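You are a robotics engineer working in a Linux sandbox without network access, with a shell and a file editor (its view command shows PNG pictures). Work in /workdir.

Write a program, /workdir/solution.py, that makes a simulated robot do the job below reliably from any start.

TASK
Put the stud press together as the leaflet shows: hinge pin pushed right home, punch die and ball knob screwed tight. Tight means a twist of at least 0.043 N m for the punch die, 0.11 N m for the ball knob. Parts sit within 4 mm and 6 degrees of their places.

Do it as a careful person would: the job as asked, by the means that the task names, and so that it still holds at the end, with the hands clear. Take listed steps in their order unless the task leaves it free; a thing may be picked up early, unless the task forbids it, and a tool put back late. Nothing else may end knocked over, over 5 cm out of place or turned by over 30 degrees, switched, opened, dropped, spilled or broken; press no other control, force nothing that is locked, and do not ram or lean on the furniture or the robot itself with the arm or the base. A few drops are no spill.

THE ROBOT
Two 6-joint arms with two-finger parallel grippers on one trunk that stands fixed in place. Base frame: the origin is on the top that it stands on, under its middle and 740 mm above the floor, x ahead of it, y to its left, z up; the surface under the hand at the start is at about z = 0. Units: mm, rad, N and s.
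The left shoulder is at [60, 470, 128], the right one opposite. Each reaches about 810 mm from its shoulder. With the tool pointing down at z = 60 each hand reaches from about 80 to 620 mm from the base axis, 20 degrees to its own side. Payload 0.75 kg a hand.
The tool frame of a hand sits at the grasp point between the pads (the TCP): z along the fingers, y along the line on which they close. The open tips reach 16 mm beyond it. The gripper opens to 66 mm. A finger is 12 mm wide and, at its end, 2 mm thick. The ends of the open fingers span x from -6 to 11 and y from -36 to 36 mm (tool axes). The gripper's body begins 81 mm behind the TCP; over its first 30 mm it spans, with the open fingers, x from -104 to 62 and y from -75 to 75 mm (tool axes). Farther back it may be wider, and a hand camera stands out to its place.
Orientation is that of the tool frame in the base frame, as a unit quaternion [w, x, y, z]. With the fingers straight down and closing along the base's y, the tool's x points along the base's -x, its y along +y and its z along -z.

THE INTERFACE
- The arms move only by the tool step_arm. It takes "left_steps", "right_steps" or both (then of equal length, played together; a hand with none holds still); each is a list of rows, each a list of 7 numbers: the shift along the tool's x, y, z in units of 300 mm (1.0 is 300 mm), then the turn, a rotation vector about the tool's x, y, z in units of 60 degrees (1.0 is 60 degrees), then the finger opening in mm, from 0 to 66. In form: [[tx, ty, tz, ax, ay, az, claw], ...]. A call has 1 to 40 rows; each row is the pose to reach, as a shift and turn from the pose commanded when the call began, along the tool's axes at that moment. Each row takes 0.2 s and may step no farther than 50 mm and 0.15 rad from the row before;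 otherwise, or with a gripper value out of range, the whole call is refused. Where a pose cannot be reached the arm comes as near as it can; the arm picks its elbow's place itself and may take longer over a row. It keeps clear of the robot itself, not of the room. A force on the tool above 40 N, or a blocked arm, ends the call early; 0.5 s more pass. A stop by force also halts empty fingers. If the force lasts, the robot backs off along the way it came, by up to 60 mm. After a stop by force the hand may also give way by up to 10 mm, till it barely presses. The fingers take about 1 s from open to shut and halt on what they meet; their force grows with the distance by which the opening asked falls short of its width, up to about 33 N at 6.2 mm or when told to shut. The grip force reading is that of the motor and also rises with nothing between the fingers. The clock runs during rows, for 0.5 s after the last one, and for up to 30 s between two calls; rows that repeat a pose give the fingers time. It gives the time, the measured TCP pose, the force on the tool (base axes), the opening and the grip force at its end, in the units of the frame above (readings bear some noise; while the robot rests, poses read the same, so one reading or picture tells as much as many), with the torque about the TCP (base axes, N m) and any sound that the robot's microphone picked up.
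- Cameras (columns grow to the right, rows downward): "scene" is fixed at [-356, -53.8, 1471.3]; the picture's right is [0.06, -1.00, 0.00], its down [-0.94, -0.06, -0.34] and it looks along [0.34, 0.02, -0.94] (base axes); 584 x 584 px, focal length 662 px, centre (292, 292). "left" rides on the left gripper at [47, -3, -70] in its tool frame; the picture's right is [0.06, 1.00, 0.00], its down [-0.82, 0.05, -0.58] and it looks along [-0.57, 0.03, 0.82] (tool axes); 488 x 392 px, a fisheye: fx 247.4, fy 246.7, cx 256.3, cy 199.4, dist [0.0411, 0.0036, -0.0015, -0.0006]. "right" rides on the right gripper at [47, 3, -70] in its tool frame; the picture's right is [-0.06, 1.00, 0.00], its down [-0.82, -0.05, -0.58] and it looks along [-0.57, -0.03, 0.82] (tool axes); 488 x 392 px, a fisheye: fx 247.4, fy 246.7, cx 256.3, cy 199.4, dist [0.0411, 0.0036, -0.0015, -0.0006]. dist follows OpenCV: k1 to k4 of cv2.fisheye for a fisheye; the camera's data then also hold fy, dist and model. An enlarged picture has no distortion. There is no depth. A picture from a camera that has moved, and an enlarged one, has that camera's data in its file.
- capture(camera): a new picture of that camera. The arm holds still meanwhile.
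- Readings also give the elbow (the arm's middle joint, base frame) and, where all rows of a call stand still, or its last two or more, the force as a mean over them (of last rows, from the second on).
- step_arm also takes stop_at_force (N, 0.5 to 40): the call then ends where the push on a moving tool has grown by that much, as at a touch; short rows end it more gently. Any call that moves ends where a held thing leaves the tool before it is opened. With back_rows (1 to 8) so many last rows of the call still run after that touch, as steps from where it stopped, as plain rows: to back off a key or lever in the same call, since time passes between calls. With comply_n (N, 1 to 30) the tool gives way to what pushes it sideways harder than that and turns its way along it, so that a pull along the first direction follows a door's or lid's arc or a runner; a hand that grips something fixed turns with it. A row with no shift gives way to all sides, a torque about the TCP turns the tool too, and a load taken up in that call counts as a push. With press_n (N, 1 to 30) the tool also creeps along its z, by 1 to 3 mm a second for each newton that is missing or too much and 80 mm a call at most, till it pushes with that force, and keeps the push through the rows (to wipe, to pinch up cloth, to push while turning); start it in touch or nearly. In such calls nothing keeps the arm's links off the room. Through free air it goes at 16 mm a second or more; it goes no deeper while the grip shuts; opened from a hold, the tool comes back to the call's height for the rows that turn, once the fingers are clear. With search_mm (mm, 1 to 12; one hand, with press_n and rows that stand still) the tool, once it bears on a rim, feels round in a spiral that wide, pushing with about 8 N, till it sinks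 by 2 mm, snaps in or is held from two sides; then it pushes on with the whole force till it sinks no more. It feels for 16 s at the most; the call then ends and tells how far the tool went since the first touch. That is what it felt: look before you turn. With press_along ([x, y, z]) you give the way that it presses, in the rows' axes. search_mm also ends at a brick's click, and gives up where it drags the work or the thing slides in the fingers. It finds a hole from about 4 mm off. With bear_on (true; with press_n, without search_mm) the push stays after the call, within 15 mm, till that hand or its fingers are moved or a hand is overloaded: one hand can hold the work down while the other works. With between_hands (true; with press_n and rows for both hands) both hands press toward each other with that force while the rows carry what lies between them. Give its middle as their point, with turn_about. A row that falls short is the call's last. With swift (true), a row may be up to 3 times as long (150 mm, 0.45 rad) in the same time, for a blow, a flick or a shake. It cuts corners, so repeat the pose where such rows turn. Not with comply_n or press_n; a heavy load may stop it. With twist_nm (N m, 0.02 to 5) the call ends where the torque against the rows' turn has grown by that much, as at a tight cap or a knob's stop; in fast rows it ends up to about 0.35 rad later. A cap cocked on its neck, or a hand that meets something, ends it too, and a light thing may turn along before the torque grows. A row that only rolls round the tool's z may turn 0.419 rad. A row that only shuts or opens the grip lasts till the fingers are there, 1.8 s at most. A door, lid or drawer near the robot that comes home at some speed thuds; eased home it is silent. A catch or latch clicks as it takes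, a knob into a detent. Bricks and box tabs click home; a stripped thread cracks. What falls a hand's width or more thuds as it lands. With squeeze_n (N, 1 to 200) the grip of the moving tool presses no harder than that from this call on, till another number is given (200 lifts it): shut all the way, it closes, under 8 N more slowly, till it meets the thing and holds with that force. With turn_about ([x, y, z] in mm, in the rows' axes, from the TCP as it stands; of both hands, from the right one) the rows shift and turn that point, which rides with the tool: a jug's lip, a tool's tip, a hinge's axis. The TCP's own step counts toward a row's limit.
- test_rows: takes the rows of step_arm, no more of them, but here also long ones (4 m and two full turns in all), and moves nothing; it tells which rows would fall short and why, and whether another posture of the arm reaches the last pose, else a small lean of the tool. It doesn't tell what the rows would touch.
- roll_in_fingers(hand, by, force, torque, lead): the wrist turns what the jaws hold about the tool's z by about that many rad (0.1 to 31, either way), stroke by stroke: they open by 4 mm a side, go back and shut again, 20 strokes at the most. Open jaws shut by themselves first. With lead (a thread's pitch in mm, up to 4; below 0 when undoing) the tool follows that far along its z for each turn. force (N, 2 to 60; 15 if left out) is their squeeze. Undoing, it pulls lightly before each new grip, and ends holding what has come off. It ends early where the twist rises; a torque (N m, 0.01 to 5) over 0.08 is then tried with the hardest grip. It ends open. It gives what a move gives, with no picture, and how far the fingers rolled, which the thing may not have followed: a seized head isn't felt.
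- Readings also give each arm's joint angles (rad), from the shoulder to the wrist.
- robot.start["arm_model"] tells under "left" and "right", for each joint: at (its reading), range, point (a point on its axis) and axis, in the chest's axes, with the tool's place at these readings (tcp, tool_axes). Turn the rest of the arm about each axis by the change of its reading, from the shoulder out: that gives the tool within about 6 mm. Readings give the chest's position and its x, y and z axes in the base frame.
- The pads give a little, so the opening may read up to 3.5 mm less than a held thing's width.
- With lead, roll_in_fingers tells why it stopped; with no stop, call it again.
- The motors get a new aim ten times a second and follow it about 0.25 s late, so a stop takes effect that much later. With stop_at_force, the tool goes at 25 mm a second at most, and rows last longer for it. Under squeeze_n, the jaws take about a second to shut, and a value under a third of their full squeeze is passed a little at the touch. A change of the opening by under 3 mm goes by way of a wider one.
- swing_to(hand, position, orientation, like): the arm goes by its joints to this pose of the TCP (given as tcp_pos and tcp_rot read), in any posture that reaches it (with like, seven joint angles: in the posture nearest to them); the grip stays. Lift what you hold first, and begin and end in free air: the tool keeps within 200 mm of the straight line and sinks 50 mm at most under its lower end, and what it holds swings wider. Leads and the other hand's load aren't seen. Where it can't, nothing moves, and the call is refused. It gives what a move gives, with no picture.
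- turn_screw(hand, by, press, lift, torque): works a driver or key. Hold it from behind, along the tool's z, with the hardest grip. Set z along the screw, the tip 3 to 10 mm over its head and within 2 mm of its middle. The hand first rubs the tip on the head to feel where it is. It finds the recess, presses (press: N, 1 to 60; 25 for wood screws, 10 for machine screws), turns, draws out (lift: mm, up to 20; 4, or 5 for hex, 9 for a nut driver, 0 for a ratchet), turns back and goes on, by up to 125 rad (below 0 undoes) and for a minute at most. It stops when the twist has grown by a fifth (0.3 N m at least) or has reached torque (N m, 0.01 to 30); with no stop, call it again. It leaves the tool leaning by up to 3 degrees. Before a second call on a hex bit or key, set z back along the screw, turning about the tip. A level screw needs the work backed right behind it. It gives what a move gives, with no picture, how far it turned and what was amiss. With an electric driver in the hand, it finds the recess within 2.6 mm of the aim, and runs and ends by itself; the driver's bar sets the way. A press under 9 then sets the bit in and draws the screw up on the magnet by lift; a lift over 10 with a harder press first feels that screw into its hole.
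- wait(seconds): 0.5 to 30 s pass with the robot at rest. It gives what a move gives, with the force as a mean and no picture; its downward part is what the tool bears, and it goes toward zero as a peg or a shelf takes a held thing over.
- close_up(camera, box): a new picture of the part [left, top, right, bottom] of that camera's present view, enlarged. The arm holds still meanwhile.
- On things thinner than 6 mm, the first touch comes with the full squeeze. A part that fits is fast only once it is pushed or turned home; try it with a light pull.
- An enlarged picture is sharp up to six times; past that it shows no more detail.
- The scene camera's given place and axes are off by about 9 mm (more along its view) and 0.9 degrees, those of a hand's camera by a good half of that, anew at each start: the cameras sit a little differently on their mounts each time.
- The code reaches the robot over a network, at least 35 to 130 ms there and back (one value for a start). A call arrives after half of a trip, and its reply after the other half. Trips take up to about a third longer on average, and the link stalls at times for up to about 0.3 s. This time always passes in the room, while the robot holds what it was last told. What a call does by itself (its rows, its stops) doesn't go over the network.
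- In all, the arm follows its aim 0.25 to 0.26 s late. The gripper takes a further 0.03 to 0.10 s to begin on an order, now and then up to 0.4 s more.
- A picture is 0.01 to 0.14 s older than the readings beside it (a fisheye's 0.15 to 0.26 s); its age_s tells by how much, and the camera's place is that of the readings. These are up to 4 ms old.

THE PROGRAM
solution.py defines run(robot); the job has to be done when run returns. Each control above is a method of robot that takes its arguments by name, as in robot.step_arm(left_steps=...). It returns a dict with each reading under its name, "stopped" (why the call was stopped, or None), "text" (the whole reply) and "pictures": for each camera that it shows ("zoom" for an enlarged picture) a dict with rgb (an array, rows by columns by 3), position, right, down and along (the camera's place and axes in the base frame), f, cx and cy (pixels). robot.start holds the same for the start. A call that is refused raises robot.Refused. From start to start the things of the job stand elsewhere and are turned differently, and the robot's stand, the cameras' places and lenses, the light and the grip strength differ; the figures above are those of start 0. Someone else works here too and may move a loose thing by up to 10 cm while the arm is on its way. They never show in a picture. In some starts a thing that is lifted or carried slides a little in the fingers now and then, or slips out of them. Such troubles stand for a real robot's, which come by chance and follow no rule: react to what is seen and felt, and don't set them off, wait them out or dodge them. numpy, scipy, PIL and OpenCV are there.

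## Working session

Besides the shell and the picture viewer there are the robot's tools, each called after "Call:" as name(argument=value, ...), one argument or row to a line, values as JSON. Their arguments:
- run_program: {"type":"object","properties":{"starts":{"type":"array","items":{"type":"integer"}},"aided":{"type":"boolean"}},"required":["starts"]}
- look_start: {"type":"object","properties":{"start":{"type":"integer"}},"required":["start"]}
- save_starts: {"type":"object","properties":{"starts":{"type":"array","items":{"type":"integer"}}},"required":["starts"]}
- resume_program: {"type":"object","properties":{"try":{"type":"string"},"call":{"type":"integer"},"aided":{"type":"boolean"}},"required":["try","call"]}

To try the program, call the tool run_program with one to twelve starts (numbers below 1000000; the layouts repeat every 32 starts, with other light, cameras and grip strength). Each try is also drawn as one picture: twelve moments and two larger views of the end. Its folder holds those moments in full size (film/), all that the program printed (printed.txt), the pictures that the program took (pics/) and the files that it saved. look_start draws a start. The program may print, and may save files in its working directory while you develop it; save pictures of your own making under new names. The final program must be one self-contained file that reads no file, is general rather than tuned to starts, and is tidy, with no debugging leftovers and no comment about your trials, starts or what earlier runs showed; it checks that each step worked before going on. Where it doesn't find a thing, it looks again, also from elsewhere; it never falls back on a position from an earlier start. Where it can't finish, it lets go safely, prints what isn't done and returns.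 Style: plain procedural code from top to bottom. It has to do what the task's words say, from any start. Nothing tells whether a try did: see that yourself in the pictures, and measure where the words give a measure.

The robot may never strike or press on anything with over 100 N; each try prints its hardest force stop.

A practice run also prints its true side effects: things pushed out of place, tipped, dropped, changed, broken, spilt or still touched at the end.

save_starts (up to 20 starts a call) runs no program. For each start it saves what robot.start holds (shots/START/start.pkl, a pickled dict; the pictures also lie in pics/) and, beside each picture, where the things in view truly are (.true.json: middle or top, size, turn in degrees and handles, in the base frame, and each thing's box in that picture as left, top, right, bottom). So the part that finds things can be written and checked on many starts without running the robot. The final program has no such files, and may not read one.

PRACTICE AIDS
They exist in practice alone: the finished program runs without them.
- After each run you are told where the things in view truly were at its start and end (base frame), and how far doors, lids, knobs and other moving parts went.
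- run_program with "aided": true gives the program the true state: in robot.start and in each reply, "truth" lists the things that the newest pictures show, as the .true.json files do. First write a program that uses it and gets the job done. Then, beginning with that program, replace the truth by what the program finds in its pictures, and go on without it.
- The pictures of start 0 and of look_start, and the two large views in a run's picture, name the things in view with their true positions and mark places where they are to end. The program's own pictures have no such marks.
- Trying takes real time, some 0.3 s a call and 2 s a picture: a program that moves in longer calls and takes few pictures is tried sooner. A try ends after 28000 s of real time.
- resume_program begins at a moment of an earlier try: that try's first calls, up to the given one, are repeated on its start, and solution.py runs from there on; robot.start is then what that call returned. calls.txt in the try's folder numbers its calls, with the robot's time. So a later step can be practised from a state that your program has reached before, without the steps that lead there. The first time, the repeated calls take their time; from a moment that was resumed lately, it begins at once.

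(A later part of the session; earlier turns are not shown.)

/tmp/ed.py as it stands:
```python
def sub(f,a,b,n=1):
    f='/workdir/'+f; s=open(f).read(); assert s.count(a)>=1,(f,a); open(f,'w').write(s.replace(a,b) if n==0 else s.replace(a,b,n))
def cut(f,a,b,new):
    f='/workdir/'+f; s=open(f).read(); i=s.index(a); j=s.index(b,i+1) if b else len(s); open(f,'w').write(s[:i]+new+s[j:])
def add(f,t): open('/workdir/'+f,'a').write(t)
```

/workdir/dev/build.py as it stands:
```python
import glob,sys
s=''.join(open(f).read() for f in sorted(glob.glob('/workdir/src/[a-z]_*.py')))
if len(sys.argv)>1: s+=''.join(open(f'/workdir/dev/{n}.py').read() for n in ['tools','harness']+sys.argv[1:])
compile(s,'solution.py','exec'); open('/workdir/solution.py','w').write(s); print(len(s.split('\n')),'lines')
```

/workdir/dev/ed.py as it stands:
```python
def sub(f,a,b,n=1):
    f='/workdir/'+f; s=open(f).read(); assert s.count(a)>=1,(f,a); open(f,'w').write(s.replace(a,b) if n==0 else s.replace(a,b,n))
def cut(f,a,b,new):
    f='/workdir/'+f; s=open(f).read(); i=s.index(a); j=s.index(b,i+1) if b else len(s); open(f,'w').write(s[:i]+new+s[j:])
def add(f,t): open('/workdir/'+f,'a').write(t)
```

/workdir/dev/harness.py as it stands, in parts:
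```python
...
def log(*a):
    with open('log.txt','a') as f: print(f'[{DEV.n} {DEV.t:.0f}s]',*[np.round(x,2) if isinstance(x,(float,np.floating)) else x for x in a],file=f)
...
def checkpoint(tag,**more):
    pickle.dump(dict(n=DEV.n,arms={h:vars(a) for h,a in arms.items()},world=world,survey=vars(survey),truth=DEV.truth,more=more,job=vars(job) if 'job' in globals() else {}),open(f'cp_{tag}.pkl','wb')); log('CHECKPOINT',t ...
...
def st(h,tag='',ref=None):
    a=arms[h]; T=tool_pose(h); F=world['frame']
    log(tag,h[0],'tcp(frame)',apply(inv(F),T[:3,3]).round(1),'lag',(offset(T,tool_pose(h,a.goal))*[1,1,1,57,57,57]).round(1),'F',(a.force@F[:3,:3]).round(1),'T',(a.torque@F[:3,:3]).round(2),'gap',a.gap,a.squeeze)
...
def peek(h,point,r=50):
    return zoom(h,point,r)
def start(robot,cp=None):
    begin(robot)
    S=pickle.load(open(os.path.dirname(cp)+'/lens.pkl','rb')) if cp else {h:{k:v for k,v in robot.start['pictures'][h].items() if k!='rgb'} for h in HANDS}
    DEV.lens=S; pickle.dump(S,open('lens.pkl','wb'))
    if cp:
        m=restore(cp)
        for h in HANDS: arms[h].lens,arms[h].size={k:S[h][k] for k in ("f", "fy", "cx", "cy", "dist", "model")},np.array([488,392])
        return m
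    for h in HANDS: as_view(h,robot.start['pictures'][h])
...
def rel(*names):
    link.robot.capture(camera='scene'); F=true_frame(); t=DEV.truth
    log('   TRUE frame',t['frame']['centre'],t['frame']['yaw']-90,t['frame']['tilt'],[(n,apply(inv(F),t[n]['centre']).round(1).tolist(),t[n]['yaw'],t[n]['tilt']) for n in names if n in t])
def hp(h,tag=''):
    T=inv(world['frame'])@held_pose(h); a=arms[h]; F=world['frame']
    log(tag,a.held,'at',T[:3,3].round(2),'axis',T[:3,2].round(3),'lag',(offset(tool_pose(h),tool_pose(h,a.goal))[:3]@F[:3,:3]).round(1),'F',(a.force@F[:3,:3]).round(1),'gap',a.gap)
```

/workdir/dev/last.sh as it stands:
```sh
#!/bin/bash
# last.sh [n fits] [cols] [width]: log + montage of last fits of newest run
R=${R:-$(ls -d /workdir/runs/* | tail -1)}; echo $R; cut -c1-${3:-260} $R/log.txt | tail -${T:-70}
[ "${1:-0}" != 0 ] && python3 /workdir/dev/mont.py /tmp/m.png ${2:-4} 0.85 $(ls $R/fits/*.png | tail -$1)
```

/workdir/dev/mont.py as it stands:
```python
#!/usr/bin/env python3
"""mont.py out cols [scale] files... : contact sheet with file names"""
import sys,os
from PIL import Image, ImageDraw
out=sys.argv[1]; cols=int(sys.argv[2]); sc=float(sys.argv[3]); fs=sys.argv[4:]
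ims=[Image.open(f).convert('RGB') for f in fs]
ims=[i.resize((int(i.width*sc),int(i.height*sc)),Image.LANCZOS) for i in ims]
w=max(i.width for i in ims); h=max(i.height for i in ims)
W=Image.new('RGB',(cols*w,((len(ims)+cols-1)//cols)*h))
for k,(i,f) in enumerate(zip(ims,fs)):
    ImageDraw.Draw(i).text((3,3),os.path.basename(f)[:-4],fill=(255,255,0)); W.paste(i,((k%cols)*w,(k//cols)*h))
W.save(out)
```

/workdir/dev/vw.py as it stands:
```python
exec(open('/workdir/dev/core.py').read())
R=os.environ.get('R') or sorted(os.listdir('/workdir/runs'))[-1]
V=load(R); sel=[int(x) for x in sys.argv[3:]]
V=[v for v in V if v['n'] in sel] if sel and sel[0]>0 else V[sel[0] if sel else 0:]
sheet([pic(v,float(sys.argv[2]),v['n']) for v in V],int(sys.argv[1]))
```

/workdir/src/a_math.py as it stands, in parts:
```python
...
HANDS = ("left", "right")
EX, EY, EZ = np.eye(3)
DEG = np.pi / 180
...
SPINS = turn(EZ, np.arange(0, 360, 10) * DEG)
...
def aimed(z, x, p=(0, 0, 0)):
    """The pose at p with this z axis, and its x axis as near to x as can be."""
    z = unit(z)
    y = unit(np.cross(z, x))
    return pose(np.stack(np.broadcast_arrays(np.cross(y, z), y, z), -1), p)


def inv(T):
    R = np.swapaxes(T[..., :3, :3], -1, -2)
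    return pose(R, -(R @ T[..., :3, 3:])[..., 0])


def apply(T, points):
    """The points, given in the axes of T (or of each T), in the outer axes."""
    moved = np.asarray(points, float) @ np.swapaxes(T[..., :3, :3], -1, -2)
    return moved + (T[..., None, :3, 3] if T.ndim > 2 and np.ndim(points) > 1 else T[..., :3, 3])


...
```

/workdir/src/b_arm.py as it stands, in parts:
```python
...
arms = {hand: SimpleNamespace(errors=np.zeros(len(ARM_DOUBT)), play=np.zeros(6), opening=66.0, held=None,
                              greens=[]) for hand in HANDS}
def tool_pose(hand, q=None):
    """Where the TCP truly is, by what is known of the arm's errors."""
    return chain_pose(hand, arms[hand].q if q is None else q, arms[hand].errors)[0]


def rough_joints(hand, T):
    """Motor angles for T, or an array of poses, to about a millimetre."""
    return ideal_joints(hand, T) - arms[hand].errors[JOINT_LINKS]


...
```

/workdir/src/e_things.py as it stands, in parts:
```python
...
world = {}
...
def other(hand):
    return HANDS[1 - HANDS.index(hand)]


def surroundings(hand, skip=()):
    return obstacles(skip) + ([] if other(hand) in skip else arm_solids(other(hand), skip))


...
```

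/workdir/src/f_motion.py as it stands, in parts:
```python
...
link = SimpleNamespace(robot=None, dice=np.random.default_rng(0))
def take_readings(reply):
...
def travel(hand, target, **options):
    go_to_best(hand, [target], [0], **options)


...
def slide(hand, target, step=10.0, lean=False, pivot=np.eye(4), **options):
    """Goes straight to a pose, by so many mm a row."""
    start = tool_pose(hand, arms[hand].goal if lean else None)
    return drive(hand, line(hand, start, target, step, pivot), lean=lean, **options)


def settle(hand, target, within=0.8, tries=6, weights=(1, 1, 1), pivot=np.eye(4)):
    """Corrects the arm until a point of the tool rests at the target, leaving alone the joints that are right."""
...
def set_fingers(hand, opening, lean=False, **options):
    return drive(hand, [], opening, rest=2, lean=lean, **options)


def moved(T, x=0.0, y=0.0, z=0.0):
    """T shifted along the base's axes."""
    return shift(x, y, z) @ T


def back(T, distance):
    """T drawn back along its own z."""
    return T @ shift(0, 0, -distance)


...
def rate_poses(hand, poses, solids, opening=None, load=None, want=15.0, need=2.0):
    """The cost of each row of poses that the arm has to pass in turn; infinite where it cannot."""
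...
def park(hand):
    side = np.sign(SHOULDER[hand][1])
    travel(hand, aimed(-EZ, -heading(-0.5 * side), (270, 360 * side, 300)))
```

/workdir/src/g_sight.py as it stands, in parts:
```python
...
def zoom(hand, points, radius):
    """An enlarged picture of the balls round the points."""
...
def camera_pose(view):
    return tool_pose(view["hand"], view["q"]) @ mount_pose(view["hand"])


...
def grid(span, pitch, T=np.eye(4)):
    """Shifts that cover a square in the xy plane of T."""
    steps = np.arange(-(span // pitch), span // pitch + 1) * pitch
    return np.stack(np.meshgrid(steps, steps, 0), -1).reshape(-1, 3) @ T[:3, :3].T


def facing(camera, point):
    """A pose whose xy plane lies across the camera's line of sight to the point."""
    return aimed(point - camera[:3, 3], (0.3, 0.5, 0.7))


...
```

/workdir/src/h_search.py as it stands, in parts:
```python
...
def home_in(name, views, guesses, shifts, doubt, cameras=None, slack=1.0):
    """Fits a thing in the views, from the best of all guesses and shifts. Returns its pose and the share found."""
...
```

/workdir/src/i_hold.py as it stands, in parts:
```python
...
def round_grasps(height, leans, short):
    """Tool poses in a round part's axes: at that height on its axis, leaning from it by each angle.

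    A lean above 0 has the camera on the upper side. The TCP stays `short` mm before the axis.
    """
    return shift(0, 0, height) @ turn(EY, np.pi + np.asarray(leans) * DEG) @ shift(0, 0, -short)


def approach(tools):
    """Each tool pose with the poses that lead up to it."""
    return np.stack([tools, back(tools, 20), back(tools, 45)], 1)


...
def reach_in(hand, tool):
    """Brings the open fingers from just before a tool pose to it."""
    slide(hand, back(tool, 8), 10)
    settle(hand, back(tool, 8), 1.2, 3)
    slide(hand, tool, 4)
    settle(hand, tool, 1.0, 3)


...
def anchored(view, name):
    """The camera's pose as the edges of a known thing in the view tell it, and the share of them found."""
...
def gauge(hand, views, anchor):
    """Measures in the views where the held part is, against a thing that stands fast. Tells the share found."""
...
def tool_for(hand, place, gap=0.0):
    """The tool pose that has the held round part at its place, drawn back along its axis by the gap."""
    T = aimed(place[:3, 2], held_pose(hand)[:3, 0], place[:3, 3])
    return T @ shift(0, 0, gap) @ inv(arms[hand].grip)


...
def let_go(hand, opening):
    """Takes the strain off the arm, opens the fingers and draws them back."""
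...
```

```bash
cd /workdir && dev/last.sh 0 4 420; python3 dev/vw.py 3 0.8
```

```text
/workdir/runs/033_start12
[350 603s]    TRUE frame [195.0, 30.0, 105.0] -50.0 0 [('ram', [0.5, 0.3, 146.0], 65.0, 0), ('punch', [-1.8, 2.2, 83.0], -114.0, 3)]
[350 603s]  punch at [-0.25  0.2  96.56] axis [-0.01  0.   -1.  ] lag [ 0.5 -0.2  3.8] F [ 4.2  0.  -7.4] gap 13.9
[351 604s]  punch at [-2.22  0.81 95.79] axis [-0.02  0.   -1.  ] lag [ 2.1 -0.7  3.8] F [ 6.3 -0.1 -4.7] gap 13.5
[352 604s]    TRUE frame [195.0, 30.0, 105.0] -50.0 0 [('ram', [0.5, 0.3, 145.0], 65.0, 1), ('punch', [-3.2, 2.1, 82.0], -114.0, 3)]
[352 604s] [10.1 10.1 10.  10.   9.9  9.9  9.9  9.8  9.8  9.8  9.7  9.7  9.7  9.7  9.7  9.7  9.8  9.8  9.8  9.9  9.9  9.9 10.  10.  10.1 10.1 10.1 10.2 10.2 11.4  inf  inf 11.5
 10.2 10.2 10.1] [ 2.2  2.   1.8  1.7  1.5  1.3  1.1  1.   0.8  0.6  0.4  0.3  0.1 -0.1 -0.3 -0.4 -0.6 -0.8 -1.  -1.1 -1.3 -1.5 -1.7 -1.8 -2.  -2.2 -2.4 -2.5 -2.7 -2.9 -3.1  3.1  2.9
  2.7  2.5  2.4]
[355 615s]      fit ram [355] 0.78 moved [ 0.7 -2.9  0.6  0.2  0.1 -0.1]
[360 622s] there r tcp(frame) [  2.   -1.  194.8] lag [ 0.2 -0.8  0.7 -0.1  0.2  0. ] F [-6.1 10.5  2.5] T [ 0.05 -0.03 -0.04] gap 39.9 0.1
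[361 622s]    TRUE frame [195.0, 30.0, 105.0] -50.0 0 [('ram', [0.5, 0.3, 145.0], 65.0, 1), ('punch', [-3.9, 1.3, 82.0], -114.0, 3)]
[362 622s] CHECKPOINT overram call 362 real 124
[363 666s]    > roll_in_fingers {'hand': 'right', 'by': 6.3, 'force': 10, 'lead': 1.0} the arm has no room for the strokes ['fingers rolled: 3.019', 'strokes: 5', 'stopped: the arm has no room for the strokes']
[363 666s] ['fingers rolled: 3.019', 'strokes: 5', 'stopped: the arm has no room for the strokes']
[363 666s] rolled r tcp(frame) [  0.1  -0.3 189.2] lag [  0.8  -2.7   6.3   0.9  -1.8 168.5] F [-2.   2.6  0.5] T [-0.07 -0.04  0.05] gap 24.1 21.0
[363 666s]  l tcp(frame) [-1.5  8.1 81.4] lag [ 0.9 -3.   2.3 -0.7 -0.2  0.1] F [-0.6  0.4 -1.5] T [ 0.02 -0.02  0.02] gap 13.5 21.1
[364 666s]    TRUE frame [195.0, 30.0, 105.0] -50.0 0 [('ram', [-0.2, -0.5, 146.0], -147.0, 1), ('punch', [-4.0, 2.7, 83.0], -114.0, 3)]
[366 732s]    > roll_in_fingers {'hand': 'right', 'by': 6.3, 'force': 10, 'lead': 1.0} the force on the tool changed by as much as was asked; the commanded pose is now the measured one ['stopped: the force on the tool changed by as much as was asked; the commanded pose is now the measured one', 'fingers rolled: 3.752', 'strokes: 4']
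[366 732s] ['stopped: the force on the tool changed by as much as was asked; the commanded pose is now the measured one', 'fingers rolled: 3.752', 'strokes: 4']
[366 732s] rolled r tcp(frame) [  3.7  -1.6 225.6] lag [ -0.5   0.8 -30.1   1.4  -0.4 175.3] F [ 3.4 -6.4 -5.4] T [ 0.12  0.02 -0.08] gap 65.7 0.2
[366 732s]  l tcp(frame) [-1.8  8.8 80.7] lag [ 0.6 -3.6  3.  -0.9 -0.   0.2] F [-1.3 -0.1 -1.2] T [-0.16 -0.01 -0.02] gap 13.5 21.2
[367 732s]    TRUE frame [195.0, 30.0, 105.0] -50.0 0 [('ram', [0.5, 0.3, 146.0], 4.0, 1), ('punch', [-4.0, 2.7, 83.0], -114.0, 3)]
[369 737s]    > roll_in_fingers {'hand': 'right', 'by': 6.3, 'force': 10, 'lead': 1.0} the jaws are shut, and hold nothing ['fingers rolled: 0.0', 'strokes: 0', 'stopped: the jaws are shut, and hold nothing']
[369 737s] ['fingers rolled: 0.0', 'strokes: 0', 'stopped: the jaws are shut, and hold nothing']
[369 737s] rolled r tcp(frame) [  3.2  -0.4 224.9] lag [ -1.1  -0.3 -29.4   1.3  -0.8 175.5] F [-5.6  8.5  3.1] T [-0.05  0.03  0.02] gap 0.0 7.3
[369 737s]  l tcp(frame) [-1.8  8.8 80.3] lag [ 0.5 -3.6  3.4 -0.9  0.1  0.1] F [-0.3 -0.7 -1.3] T [-0.06 -0.   -0.01] gap 13.5 21.3
[370 737s]    TRUE frame [195.0, 30.0, 105.0] -50.0 0 [('ram', [0.5, 0.3, 145.0], 4.0, 1), ('punch', [-4.0, 2.7, 82.0], -114.0, 3)]
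[372 740s]    > roll_in_fingers {'hand': 'right', 'by': 6.3, 'force': 10, 'lead': 1.0} the jaws are shut, and hold nothing ['fingers rolled: 0.0', 'strokes: 0', 'stopped: the jaws are shut, and hold nothing']
[372 740s] ['fingers rolled: 0.0', 'strokes: 0', 'stopped: the jaws are shut, and hold nothing']
[372 740s] rolled r tcp(frame) [  3.3  -0.5 225.2] lag [ -1.1  -0.2 -29.7   1.2  -0.9 175.5] F [-4.3  6.7  2.8] T [-0.04  0.03 -0.01] gap 0.0 7.5
[372 740s]  l tcp(frame) [-1.8  8.7 80.2] lag [ 0.6 -3.6  3.4 -0.9  0.1  0.1] F [ 0.7 -0.3 -0.9] T [-0.1  -0.04  0.03] gap 13.5 21.0
[373 740s]    TRUE frame [195.0, 30.0, 105.0] -50.0 0 [('ram', [0.5, 0.3, 145.0], 4.0, 1), ('punch', [-4.0, 2.7, 82.0], -114.0, 3)]
[374 740s] CHECKPOINT rolled call 374 real 305
```

View /tmp/m.png

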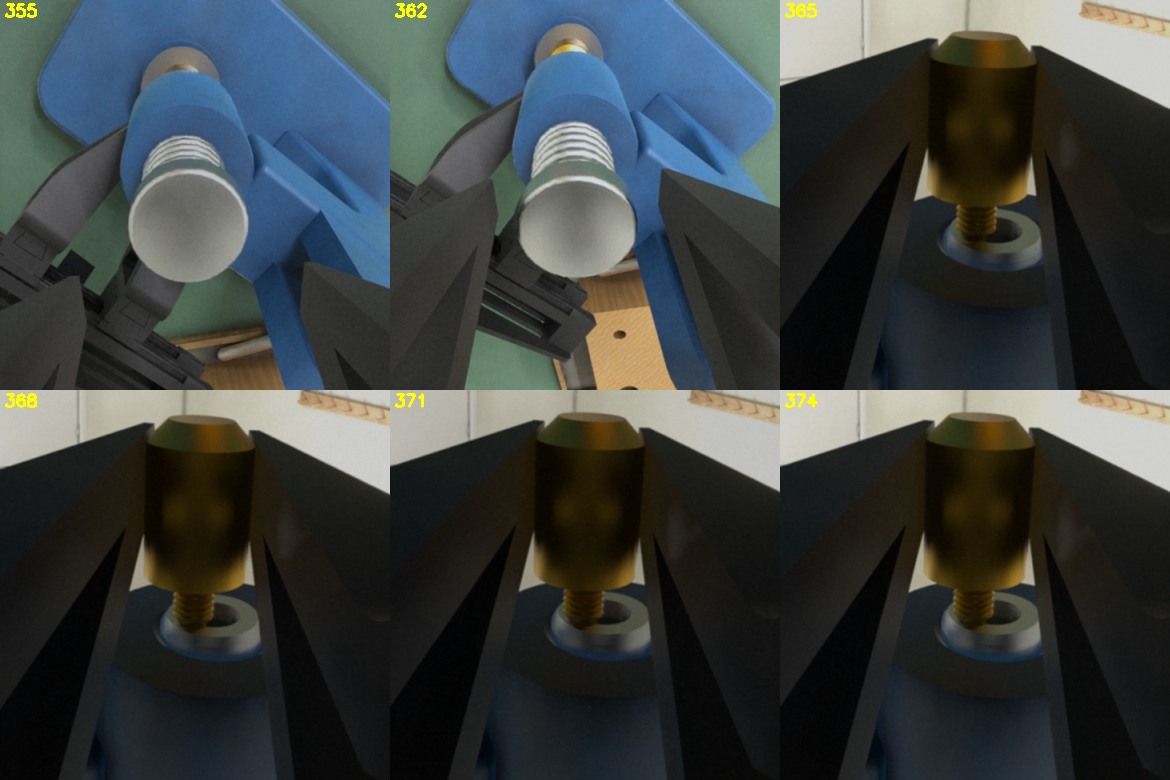

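```bash
cd /workdir && tail -22 runs/032_start12/log.txt | cut -c1-250; tail -6 runs/030_start12/log.txt | cut -c1-250; R=032_start12 python3 dev/vw.py 3 0.8 -6
```

```text
[311 546s]      fit punch [309, 311] 0.69 moved [-0.6  0.3 -0.5 -0.   0.  -3.8]
[311 546s] look_closely ('punch', np.True_)
[311 546s] True
[315 557s]      fit punch [315] 0.51 moved [-0.8 -0.1 -0.4  0.1 -0.1  0.3]
[324 568s] took l tcp(frame) [-226.7   88.    60.7] lag [-0.1 -0.1 -0.3 -0.   0.1 -0. ] F [-0.3 -0.7  1.5] T [-0.18  0.05  0.  ] gap 13.5 20.4
[327 581s] brought punch at [-2.8  14.5  79.67] axis [-0.03 -0.   -1.  ] lag [  3.3 -14.5   6.6] F [-8.5  1.   2.6] gap 13.5
[333 592s]      fit frame [332] 0.77 moved [ 1.9 -2.   0.3  0.   0.  -0. ]
[333 592s]      fit frame [333] 0.5 moved [ 1.2 -3.4  0.7  0.1  0.  -0.1]
[333 592s]      fit punch [332, 333] 0.48 moved [-1.7  0.8 -0.3  2.3 -2.7 -0.1]
[339 597s]      fit frame [338] 0.53 moved [ 2.1 -1.8  0.2  0.   0.  -0. ]
[339 597s]      fit frame [339] 0.48 moved [ 0.9 -3.6  0.7  0.2  0.1 -0.1]
[339 597s]      fit punch [338, 339] 0.44 moved [ 0.2  0.1 -0.1 -0.   0.3 -0. ]
[339 597s] lined punch at [ 0.07  0.21 87.49] axis [-0. -0. -1.] lag [-0.1 -0.3 -0.2] F [-0.2 -0.9  0.9] gap 13.5
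[340 597s]    TRUE frame [195.0, 30.0, 105.0] -50.0 0 [('ram', [-0.3, 0.9, 140.0], 66.0, 0), ('punch', [-0.9, 0.1, 73.0], -112.0, 2)]
[340 597s] CHECKPOINT punchline call 340 real 122
[341 600s] gap 7 punch at [-0.75  0.61 92.62] axis [-0.01 -0.   -1.  ] lag [ 0.9 -0.6  1.7] F [ 6.5 -0.5 -5.1] gap 13.5
[342 600s]    TRUE frame [195.0, 30.0, 105.0] -50.0 0 [('ram', [-0.3, 0.9, 140.0], 66.0, 0), ('punch', [-0.9, 0.1, 79.0], -112.0, 2)]
[344 601s] gap 4 punch at [-1.1   0.33 93.62] axis [-0.01  0.   -1.  ] lag [ 1.3 -0.4  3.7] F [ 4.1 -1.2 -7.6] gap 13.5
[345 601s]    TRUE frame [195.0, 30.0, 105.0] -50.0 0 [('ram', [0.5, 0.3, 140.0], 64.0, 1), ('punch', [-1.7, 0.8, 79.0], -112.0, 2)]
[347 603s] gap 1 punch at [-0.25  0.2  96.56] axis [-0.01  0.   -1.  ] lag [ 0.5 -0.2  3.8] F [ 4.2  0.  -7.4] gap 13.9
[348 603s]    TRUE frame [195.0, 30.0, 105.0] -50.0 0 [('ram', [-0.3, 0.9, 141.0], 65.0, 1), ('punch', [-0.9, 0.1, 83.0], -111.0, 1)]
[349 603s] CHECKPOINT punchup call 349 real 139
[280 502s]  ram at [  0.39  -0.1  107.39] axis [-0.  0.  1.] lag [-0.2 -0.1 -0.4] F [ 0.4 -0.   2.2] gap 26.1
[281 502s]    TRUE frame [195.0, 33.0, 105.0] -49.0 0 [('ram', [1.1, 0.4, 155.0], 67.0, 1), ('spring', [1.1, 0.4, 165.0], 3.0, 0)]
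[282 505s]  ram at [ 0.15  0.14 93.25] axis [-0.  0.  1.] lag [ 0.2 -0.3 -1.2] F [-0.2  0.2  2.7] gap 26.1
[283 505s]    TRUE frame [195.0, 33.0, 105.0] -49.0 0 [('ram', [0.5, -0.4, 140.0], 67.0, 1), ('spring', [1.1, 0.4, 165.0], 3.0, 0)]
[288 510s]    TRUE frame [195.0, 33.0, 105.0] -49.0 0 [('ram', [1.1, 0.4, 140.0], 67.0, 0), ('spring', [1.1, 0.4, 165.0], 3.0, 0)]
[289 510s] CHECKPOINT ram call 289 real 144
```

View /tmp/m.png

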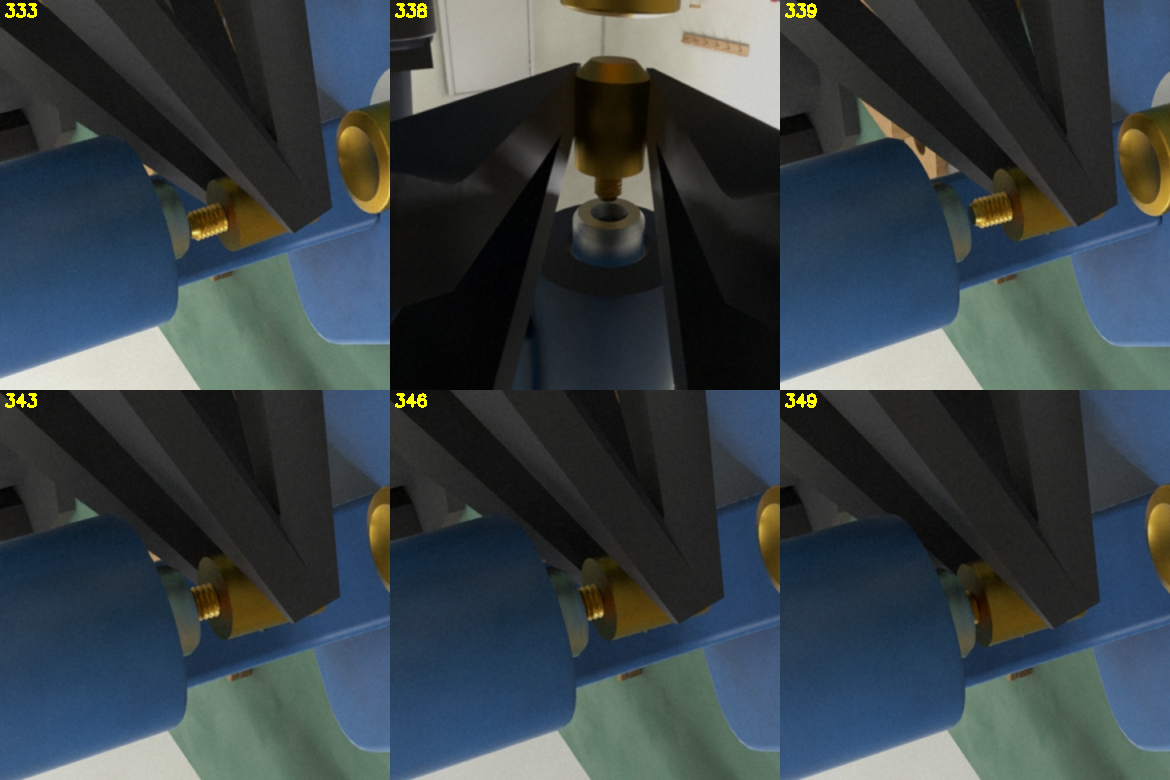

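```bash
cd /workdir && cat > /tmp/e.py <<'EOF'
exec(open('/workdir/dev/ed.py').read())
sub('src/f_motion.py','def moved(T','''def roll(hand, angle, step=0.4, **options):
    """Turns the wrist alone, by so many rad a row."""
    arm, count = arms[hand], int(abs(angle) / step) + 1
    rows = [[0, 0, 0, 0, 0, angle * (k + 1) / count / (60 * DEG), arm.opening] for k in range(count)]
    reply = take_readings(link.robot.step_arm(**{hand + "_steps": rows}, **options))
    arm.goal = arm.q if reply["stopped"] else arm.goal + angle * np.eye(6)[5]
    return reply


def moved(T''')
EOF
python3 /tmp/e.py
cat > dev/exp15.py <<'EOF'
def ramz(h):
    T=world['ram']; view=zoom(h,apply(T,(0,0,80)),45); cam,sh=anchored(view,'frame')
    seen,share=home_in('ram',[view],[T],np.outer(np.arange(-8,8.1,0.8),EZ),np.diag([0.5,0.5,4,0.004,0.004,0.03])**2,[cam],slack=0.2)
    log('RAM z',seen[2,3],share); return seen
def run(robot):
    start(robot,'/workdir/runs/032_start12/cp_punchline.pkl'); take_readings(robot.start); h='right'; arm=arms[h]; L='left'
    F=world['frame']; place=F@aimed(-EZ,EX,(0,0,101.3)); rel('ram','punch'); hp(L)
    views=[zoom(s,apply(F,(0,0,86)),38) for s in HANDS]; gauge(L,views,'frame'); hp(L,'gauged')
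    tools=world['ram']@SPINS@round_grasps(92,[0],6)[0]
    cost=rate_poses(h,approach(tools),surroundings(h,['ram']),40,want=8,need=0.5); q=rough_joints(h,tools)
    tool=tools[np.argmin(cost+np.abs(q[:,5]))]
    travel(h,back(tool,45),opening=40); st(h,'travelled'); settle(h,back(tool,45),2.5,2)
    T=world['ram']; view=zoom(h,apply(T,(0,0,80)),45)
    seen,share=home_in('ram',[view],[T],grid(7,1,facing(camera_pose(view),T[:3,3])),np.diag([2.5,2.5,1.2,0.004,0.004,0.03])**2,slack=0.3)
    tool=moved(tool,*(seen[:3,3]-T[:3,3])); ramz(h)
    for k in range(4):
        slide(L,tool_for(L,place,4),2); settle(L,tool_for(L,place,4),0.5,4,(1,1,0.4),arms[L].grip); hp(L,'raised'); rel('ram','punch'); peek(L,apply(F,(0,0,92)),28)
        if ramz(h)[2,3]<T[2,3]+2.5: break
    slide(L,tool_for(L,place,-3),2); hp(L,'lifted'); rel('ram','punch'); ramz(h)
    reach_in(h,moved(tool,z=2)); st(h,'there'); rel('ram','punch'); checkpoint('overram')
    roll(h,-2.7-arm.q[5])
    for k in range(11):
        set_fingers(h,0,lean=True,squeeze_n=6); st(h,'shut')
        roll(h,5.4,0.3); st(h,'rolled'); log('lag5',round((arm.goal[5]-arm.q[5])*1000,1)); rel('ram','punch')
        set_fingers(h,38,lean=True); roll(h,-5.4)
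        if k%3==0: peek(L,apply(F,(0,0,92)),28)
    st(L); checkpoint('rolled')
EOF
python3 dev/build.py exp15
```

```text
1858 lines
```

Call:
resume_program(
  try="032_start12",
  call=340,
  aided=true,
)

```text
start 12: the program ran to its end; ended at 757 s after 83 calls; force stops 0; side effects: press upper die is still touched; press ram is still touched; picture: runs/034_start12/film.png
truly, at the start (base frame, mm): stud press frame middle [230.0, 49.0, 105.0], turned 88.0 degrees; cup die middle [159.0, 269.0, 46.0], turned -92.0 degrees; return spring middle [156.0, 199.0, 61.0], turned -92.0 degrees; ram middle [2.0, 270.0, 48.0], turned -70.0 degrees; press lever middle [191.0, -204.0, 23.0], turned -67.0 degrees; hinge pin middle [202.0, 157.0, 16.0], turned -75.0 degrees; punch die middle [7.0, 183.0, 15.0], turned 9.0 degrees; ball knob middle [-15.0, -192.0, 16.0], turned 115.0 degrees; die tray middle [172.0, 233.0, 29.0], turned -92.0 degrees; stud press leaflet middle [460.0, 14.0, 133.0], turned -89.0 degrees; lever tray middle [179.0, -198.0, 9.0], turned -85.0 degrees
truly, at the end (base frame, mm): stud press frame middle [207.0, 31.0, 109.0], turned 50.0 degrees; cup die middle [236.0, 7.0, 40.0], turned 81.0 degrees; return spring middle [233.0, 10.0, 170.0], turned 3.0 degrees; ram middle [233.0, 10.0, 145.0], turned 27.0 degrees; press lever middle [191.0, -204.0, 23.0], turned -67.0 degrees; hinge pin middle [201.0, 158.0, 16.0], turned -75.0 degrees; punch die middle [235.0, 8.0, 90.0], turned -167.0 degrees; ball knob middle [-15.0, -192.0, 16.0], turned 115.0 degrees; stud press leaflet middle [460.0, 14.0, 133.0], turned -89.0 degrees; lever tray middle [179.0, -198.0, 9.0], turned -85.0 degrees; die tray middle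 [171.0, 234.0, 29.0], turned -92.0 degrees
```

```bash
cd /workdir && T=100 dev/last.sh 0 4 220; python3 dev/vw.py 4 0.6
```

```text
/workdir/runs/034_start12
[341 598s]    TRUE frame [195.0, 31.0, 105.0] -50.0 0 [('ram', [0.5, 0.3, 140.0], 66.0, 0), ('punch', [-0.2, -0.5, 74.0], -114.0, 2)]
[341 598s]  punch at [-0.09  0.48 87.48] axis [ 0.   -0.01 -1.  ] lag [ 0.1 -0.5 -0.1] F [-0.3 -0.2  0.9] gap 13.5
[343 598s]      fit frame [342] 0.53 moved [ 1.8 -1.7  0.4  0.   0.   0. ]
[343 598s]      fit frame [343] 0.49 moved [ 1.1 -3.4  0.4  0.1  0.1 -0.1]
[343 598s]      fit punch [342, 343] 0.48 moved [-0.4 -0.6  0.  -0.1 -0.2  0. ]
[343 598s] gauged punch at [ 0.11 -0.22 87.53] axis [ 0.01 -0.   -1.  ] lag [ 0.1 -0.5 -0.1] F [-0.3 -0.2  0.9] gap 13.5
[345 610s] travelled r tcp(frame) [  1.7   1.7 233.9] lag [-2.4  0.2  1.1 -0.1 -0.1  0.5] F [  8.5 -11.2  -6.2] T [ 0.02  0.09 -0.05] gap 39.9 0.1
[347 611s]      fit ram [347] 0.95 moved [ 0.1 -1.3  0.4  0.1  0.1 -0.2]
[348 611s]      fit frame [348] 0.6 moved [-0.1 -2.9  0.7 -0.2  0.2 -0.1]
[348 611s]      fit ram [348] 0.95 moved [-0.1  0.4 -0.3  0.   0.   0.2]
[348 611s] RAM z 91.74 0.95
[353 617s] raised punch at [-0.21  0.28 98.2 ] axis [ 0.  0. -1.] lag [ 0.2 -0.  -0.5] F [-0.3 -0.5 -5.9] gap 13.5
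[354 617s]    TRUE frame [195.0, 31.0, 105.0] -50.0 0 [('ram', [-0.2, -0.5, 142.0], 65.0, 0), ('punch', [-0.2, -0.5, 84.0], -114.0, 0)]
[356 617s]      fit frame [356] 0.57 moved [-0.5 -2.6  0.3 -0.2  0.2 -0.1]
[356 617s]      fit ram [356] 0.93 moved [-0.3  0.4  2.  -0.  -0.   0.1]
[356 617s] RAM z 93.98 0.93
[357 619s] lifted punch at [  0.03   0.03 102.92] axis [-0.01  0.   -1.  ] lag [ 0.1 -0.   1.4] F [ 1.9  0.1 -8.3] gap 13.9
[358 619s]    TRUE frame [195.0, 31.0, 105.0] -50.0 0 [('ram', [0.5, 0.3, 147.0], 65.0, 1), ('punch', [-0.2, -0.5, 89.0], -114.0, 0)]
[359 619s]      fit frame [359] 0.55 moved [-0.5 -2.7  0.3 -0.2  0.2 -0.1]
[359 619s]      fit ram [359] 0.93 moved [-0.1  0.   7.   0.1  0.1  0. ]
[359 619s] RAM z 98.97 0.93
[362 623s] there r tcp(frame) [  0.5  -0.8 192.2] lag [ 0.4 -0.3  0.2 -0.   0.2  0.1] F [-7.2 11.9  4.5] T [-0.06 -0.08  0.07] gap 39.9 0.1
[363 623s]    TRUE frame [195.0, 31.0, 105.0] -50.0 0 [('ram', [-0.2, -0.5, 147.0], 65.0, 0), ('punch', [-0.2, -0.5, 89.0], -115.0, 0)]
[363 623s] CHECKPOINT overram call 363 real 121
[365 628s] shut r tcp(frame) [  0.9  -1.7 192.1] lag [ 0.8  0.5  0.3 -0.3  0.1  0.7] F [-1.3  2.9 -0.8] T [ 0.12  0.07 -0.06] gap 25.1 6.0
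[366 633s] rolled r tcp(frame) [  1.4  -2.2 191.8] lag [ 0.8  1.2  0.6 -0.3 -0.  -0.3] F [-2.5  5.   1.1] T [ 0.11 -0.03  0.04] gap 25.1 5.4
[366 633s] lag5 4.9
[367 633s]    TRUE frame [195.0, 30.0, 105.0] -50.0 0 [('ram', [-0.9, 0.1, 147.0], 117.0, 1), ('punch', [-0.3, 0.9, 89.0], -115.0, 1)]
[371 640s] shut r tcp(frame) [  1.1  -3.2 193.5] lag [ 1.9  1.6 -1.2 -0.2 -0.1  0.3] F [-0.6  0.2 -0.3] T [ 0.04 -0.07 -0.09] gap 26.4 5.8
[372 644s] rolled r tcp(frame) [  1.5  -2.7 193.8] lag [ 1.2  1.7 -1.4 -0.3  0.1 -0.3] F [ 1.8 -2.   0.3] T [-0.03  0.03  0.11] gap 26.4 5.8
[372 644s] lag5 5.1
[373 644s]    TRUE frame [195.0, 30.0, 105.0] -50.0 0 [('ram', [-0.2, -0.5, 146.0], -175.0, 1), ('punch', [-0.3, 0.9, 90.0], -118.0, 1)]
[376 651s] shut r tcp(frame) [  1.5  -2.9 194.3] lag [ 1.4  1.8 -1.9 -0.3  0.2  0.3] F [1.2 0.8 0.4] T [ 0.08 -0.11  0.02] gap 26.4 5.3
[377 656s] rolled r tcp(frame) [  1.4  -2.7 194.5] lag [ 1.2  1.6 -2.1 -0.4 -0.  -0.4] F [-4.1  6.1  2.2] T [-0.2  -0.02  0.14] gap 26.4 5.2
[377 656s] lag5 6.2
[378 656s]    TRUE frame [195.0, 30.0, 105.0] -50.0 0 [('ram', [-0.2, -0.5, 145.0], -119.0, 1), ('punch', [-0.3, 0.9, 90.0], -120.0, 1)]
[381 663s] shut r tcp(frame) [  1.4  -2.2 195.1] lag [ 0.8  1.3 -2.7 -0.5  0.2  0.7] F [-1.8  3.7  1.5] T [-0.04 -0.15 -0.06] gap 26.4 4.7
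[382 668s] rolled r tcp(frame) [ -6.4  -3.1 196.3] lag [ 6.6 -4.1 -3.9 -1.5  0.3 -0.7] F [-8.4  9.6  3.3] T [-0.08 -0.09  0.17] gap 23.1 3.8
[382 668s] lag5 -2.1
[383 668s]    TRUE frame [193.0, 28.0, 107.0] -50.0 1 [('ram', [-0.8, -1.3, 146.0], 46.0, 2), ('punch', [-0.3, 0.9, 91.0], -134.0, 2)]
[387 675s] shut r tcp(frame) [  1.5  -2.4 196.4] lag [ 0.9  1.5 -4.1 -0.6  0.2  0.5] F [-4.9  7.4  4.8] T [-0.11 -0.14 -0.11] gap 26.4 5.5
[388 679s]    > step_arm {} stopped in row 16 (right hand): the held thing left the tool; the commanded pose is now the measured one ['stopped in row 16 (right hand): the held thing left the tool; the commanded pose is n
[388 679s] rolled r tcp(frame) [ -6.2  -8.3 196.4] lag [0. 0. 0. 0. 0. 0.] F [ 2.4 -4.  -1.8] T [ 0.05  0.09 -0.03] gap 13.2 0.2
[388 679s] lag5 0.0
[389 679s]    TRUE frame [199.0, 31.0, 105.0] -47.0 0 [('ram', [0.4, -0.2, 144.0], 12.0, 1), ('punch', [-0.3, -0.9, 89.0], -168.0, 1)]
[391 684s]    > step_arm {} None ['right hand out of reach, approached as far as the arm can: row 12 (row 12: joint 6 at its end (1 is at the shoulder); short by 1.0 mm and 0.209 rad)']
[392 686s] shut r tcp(frame) [ 20.2   9.5 199. ] lag [-30.6   8.7  -2.7  -1.2   1.   61.1] F [ 7.7 -1.5 -2.6] T [ 0.29  0.08 -0.71] gap 0.0 16.6
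[393 691s] rolled r tcp(frame) [ -4.2  -8.6 199.6] lag [-1.   1.7 -3.2 -0.2  0.  55. ] F [ 3.1 -4.8 -1.4] T [-0.01 -0.14  0.05] gap 0.0 16.3
[393 691s] lag5 -964.2
[394 691s]    TRUE frame [208.0, 30.0, 105.0] -43.0 0 [('ram', [-1.0, 0.2, 143.0], 13.0, 1), ('punch', [-1.1, -1.2, 88.0], -167.0, 1)]
[397 698s] shut r tcp(frame) [ 22.9   7.7 201.2] lag [-30.9  12.   -4.8  -0.6   1.3  61.2] F [ 9.7 -2.7  0.5] T [ 0.16  0.07 -0.64] gap 0.0 0.0
[398 703s] rolled r tcp(frame) [ -5.1  -9.1 199. ] lag [-0.   1.4 -2.6 -0.1 -0.3 55.1] F [ 6.  -5.6 -2.7] T [ 0.   -0.03  0.06] gap 0.0 0.0
[398 703s] lag5 -967.1
[399 703s]    TRUE frame [208.0, 30.0, 105.0] -43.0 0 [('ram', [-0.3, 0.9, 142.0], 12.0, 1), ('punch', [0.4, 0.2, 87.0], -168.0, 1)]
[403 711s] shut r tcp(frame) [ 23.5   8.  201.3] lag [-31.5  12.3  -4.9  -0.7   1.3  61.3] F [10.7 -3.3 -0.1] T [ 0.16  0.05 -0.63] gap 0.0 0.0
[404 715s] rolled r tcp(frame) [ -4.6  -7.8 198.8] lag [-1.3  1.  -2.5 -0.3 -0.2 55.3] F [ 4.2 -5.6 -2.4] T [0.07 0.02 0.08] gap 0.0 0.1
[404 715s] lag5 -967.2
[405 715s]    TRUE frame [209.0, 30.0, 105.0] -42.0 0 [('ram', [-0.3, 0.3, 142.0], 11.0, 0), ('punch', [-0.3, 0.3, 87.0], -169.0, 0)]
[408 723s] shut r tcp(frame) [ 24.3   8.7 200.6] lag [-32.6  12.4  -4.2  -0.6   1.4  61.4] F [10.7 -4.4 -1.6] T [ 0.18  0.02 -0.63] gap 0.0 0.0
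[409 727s] rolled r tcp(frame) [ -5.4  -8.2 198.7] lag [-0.5  0.6 -2.4 -0.3 -0.3 55.3] F [ 0.9 -1.   0.9] T [-0.04 -0.1   0.06] gap 0.0 0.1
[409 727s] lag5 -969.2
[410 727s]    TRUE frame [210.0, 30.0, 105.0] -42.0 0 [('ram', [-0.3, 0.3, 142.0], 11.0, 0), ('punch', [-1.0, -0.4, 87.0], -169.0, 0)]
[413 735s] shut r tcp(frame) [ 24.2   8.5 201.2] lag [-32.4  12.5  -4.8  -0.7   1.4  61.4] F [10.5 -1.9  1. ] T [ 0.17  0.01 -0.63] gap 0.0 0.6
[414 740s] rolled r tcp(frame) [ -5.   -9.7 198.3] lag [ 0.3  1.8 -1.9  0.1 -0.2 55.2] F [ 6.  -9.  -4.4] T [ 0.09 -0.02  0.1 ] gap 0.0 1.5
[414 740s] lag5 -968.8
[415 740s]    TRUE frame [210.0, 30.0, 105.0] -42.0 0 [('ram', [-0.3, 0.3, 143.0], 11.0, 0), ('punch', [-0.3, 0.3, 87.0], -169.0, 0)]
[419 747s] shut r tcp(frame) [ 25.   10.3 201.4] lag [-34.2  11.9  -5.   -1.    1.4  61.5] F [11.1 -3.9 -2.1] T [ 0.22  0.1  -0.75] gap 0.0 0.1
[420 752s] rolled r tcp(frame) [ -5.8  -8.3 198.5] lag [-0.2  0.3 -2.1 -0.3 -0.3 55.1] F [ 1.2 -1.5 -0.1] T [-0.09 -0.08  0.09] gap 0.0 0.0
[420 752s] lag5 -967.1
[421 752s]    TRUE frame [211.0, 29.0, 105.0] -41.0 0 [('ram', [0.5, 0.4, 143.0], 19.0, 1), ('punch', [-0.3, -0.3, 87.0], -166.0, 1)]
[423 757s]  l tcp(frame) [10.  24.4 88.8] lag [-18.5  -4.6  -0.4  -0.1   0.7  -2.2] F [ 3.8  2.3 -0.1] T [-0.1  -0.13 -0.11] gap 13.9 21.1
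[423 757s] CHECKPOINT rolled call 423 real 347
```

View /tmp/m.png

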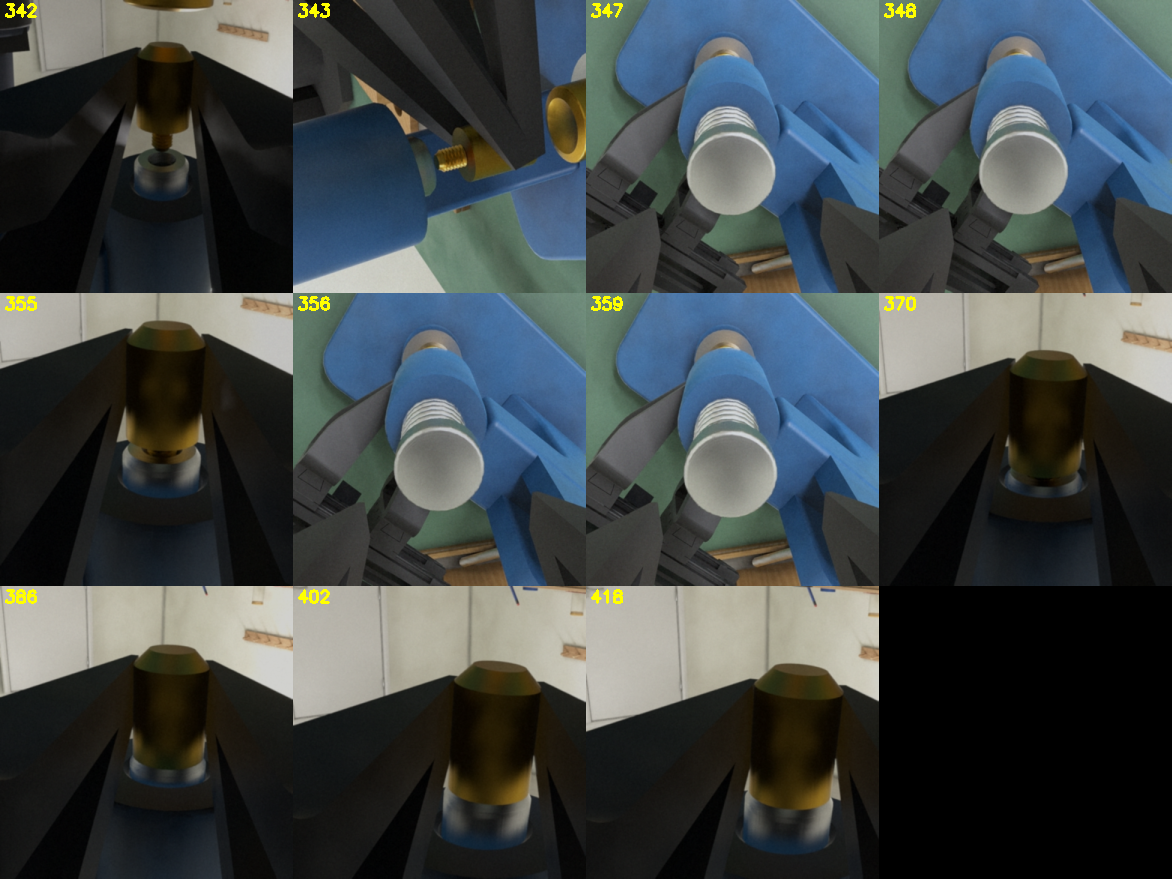

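```bash
cd /workdir
sed -i 's/^        m=restore(cp)$/        m=restore(cp)\n        if "left_tcp_pos" in robot.start: take_readings(robot.start)/' dev/harness.py
cat > dev/exp16.py <<'EOF'
def tq(h,tag):
    a=arms[h]; log(tag,'q5',round(a.q[5],4),'lag5',round((a.goal[5]-a.q[5])*1000,1),'twist',round(-a.torque@tool_pose(h)[:3,2],3),'gap',a.gap,a.squeeze,'tcp',apply(inv(world['frame']),tool_pose(h)[:3,3]).round(1),'other Tz',arms[other(h)].torque[2])
def run(robot):
    start(robot,'/workdir/runs/034_start12/cp_overram.pkl'); h='right'; arm=arms[h]; L='left'
    F=world['frame']; place=F@aimed(-EZ,EX,(0,0,101.3)); rel('ram','punch'); hp(L)
    slide(L,tool_for(L,place,-1),2); hp(L)
    centre=tool_pose(h)[:3,3]-6*EZ
    for k in range(6):
        roll(h,-2.6-arm.q[5]); settle(h,aimed(-EZ,tool_pose(h)[:3,0],centre),1.0,2)
        set_fingers(h,0,lean=True,squeeze_n=6); tq(h,'shut')
        r=roll(h,5.2,0.15,twist_nm=0.06); tq(h,'rolled'); rel('ram','punch')
        if r['stopped']: break
        set_fingers(h,38,lean=True)
    checkpoint('bottom')
    for k in range(12):
        roll(h,0.006 if k<8 else 0.03); tq(h,'fine')
    rel('ram','punch')
    set_fingers(h,0,lean=True,squeeze_n=12)
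    for k in range(8):
        roll(h,0.01); tq(h,'fine12')
    rel('ram','punch')
    let_go(h,40); arms[L].held=None; let_go(L,30); rel('ram','punch'); peek(L,apply(F,(0,0,85)),28); park(L); world.pop('punch',0); world['punch']=place; checkpoint('punch')
EOF
python3 dev/build.py exp16
```

```text
1854 lines
```

Call:
resume_program(
  try="034_start12",
  call=363,
  aided=true,
)

```text
start 12: the program ran to its end; ended at 787 s after 74 calls; force stops 0; side effects: none; picture: runs/035_start12/film.png
truly, at the start (base frame, mm): stud press frame middle [230.0, 49.0, 105.0], turned 88.0 degrees; cup die middle [159.0, 269.0, 46.0], turned -92.0 degrees; return spring middle [156.0, 199.0, 61.0], turned -92.0 degrees; ram middle [2.0, 270.0, 48.0], turned -70.0 degrees; press lever middle [191.0, -204.0, 23.0], turned -67.0 degrees; hinge pin middle [202.0, 157.0, 16.0], turned -75.0 degrees; punch die middle [7.0, 183.0, 15.0], turned 9.0 degrees; ball knob middle [-15.0, -192.0, 16.0], turned 115.0 degrees; die tray middle [172.0, 233.0, 29.0], turned -92.0 degrees; stud press leaflet middle [460.0, 14.0, 133.0], turned -89.0 degrees; lever tray middle [179.0, -198.0, 9.0], turned -85.0 degrees
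truly, at the end (base frame, mm): stud press frame middle [195.0, 31.0, 105.0], turned 40.0 degrees; cup die middle [217.0, 4.0, 35.0], turned 72.0 degrees; return spring middle [218.0, 4.0, 165.0], turned 60.0 degrees; ram middle [218.0, 4.0, 140.0], turned 55.0 degrees; press lever middle [191.0, -204.0, 23.0], turned -67.0 degrees; hinge pin middle [201.0, 158.0, 16.0], turned -75.0 degrees; punch die middle [218.0, 4.0, 85.0], turned -125.0 degrees; ball knob middle [-15.0, -192.0, 16.0], turned 115.0 degrees; stud press leaflet middle [460.0, 14.0, 133.0], turned -89.0 degrees; lever tray middle [179.0, -198.0, 9.0], turned -85.0 degrees; die tray middle [171.0, 234.0, 29.0], turned -92.0 degrees
```

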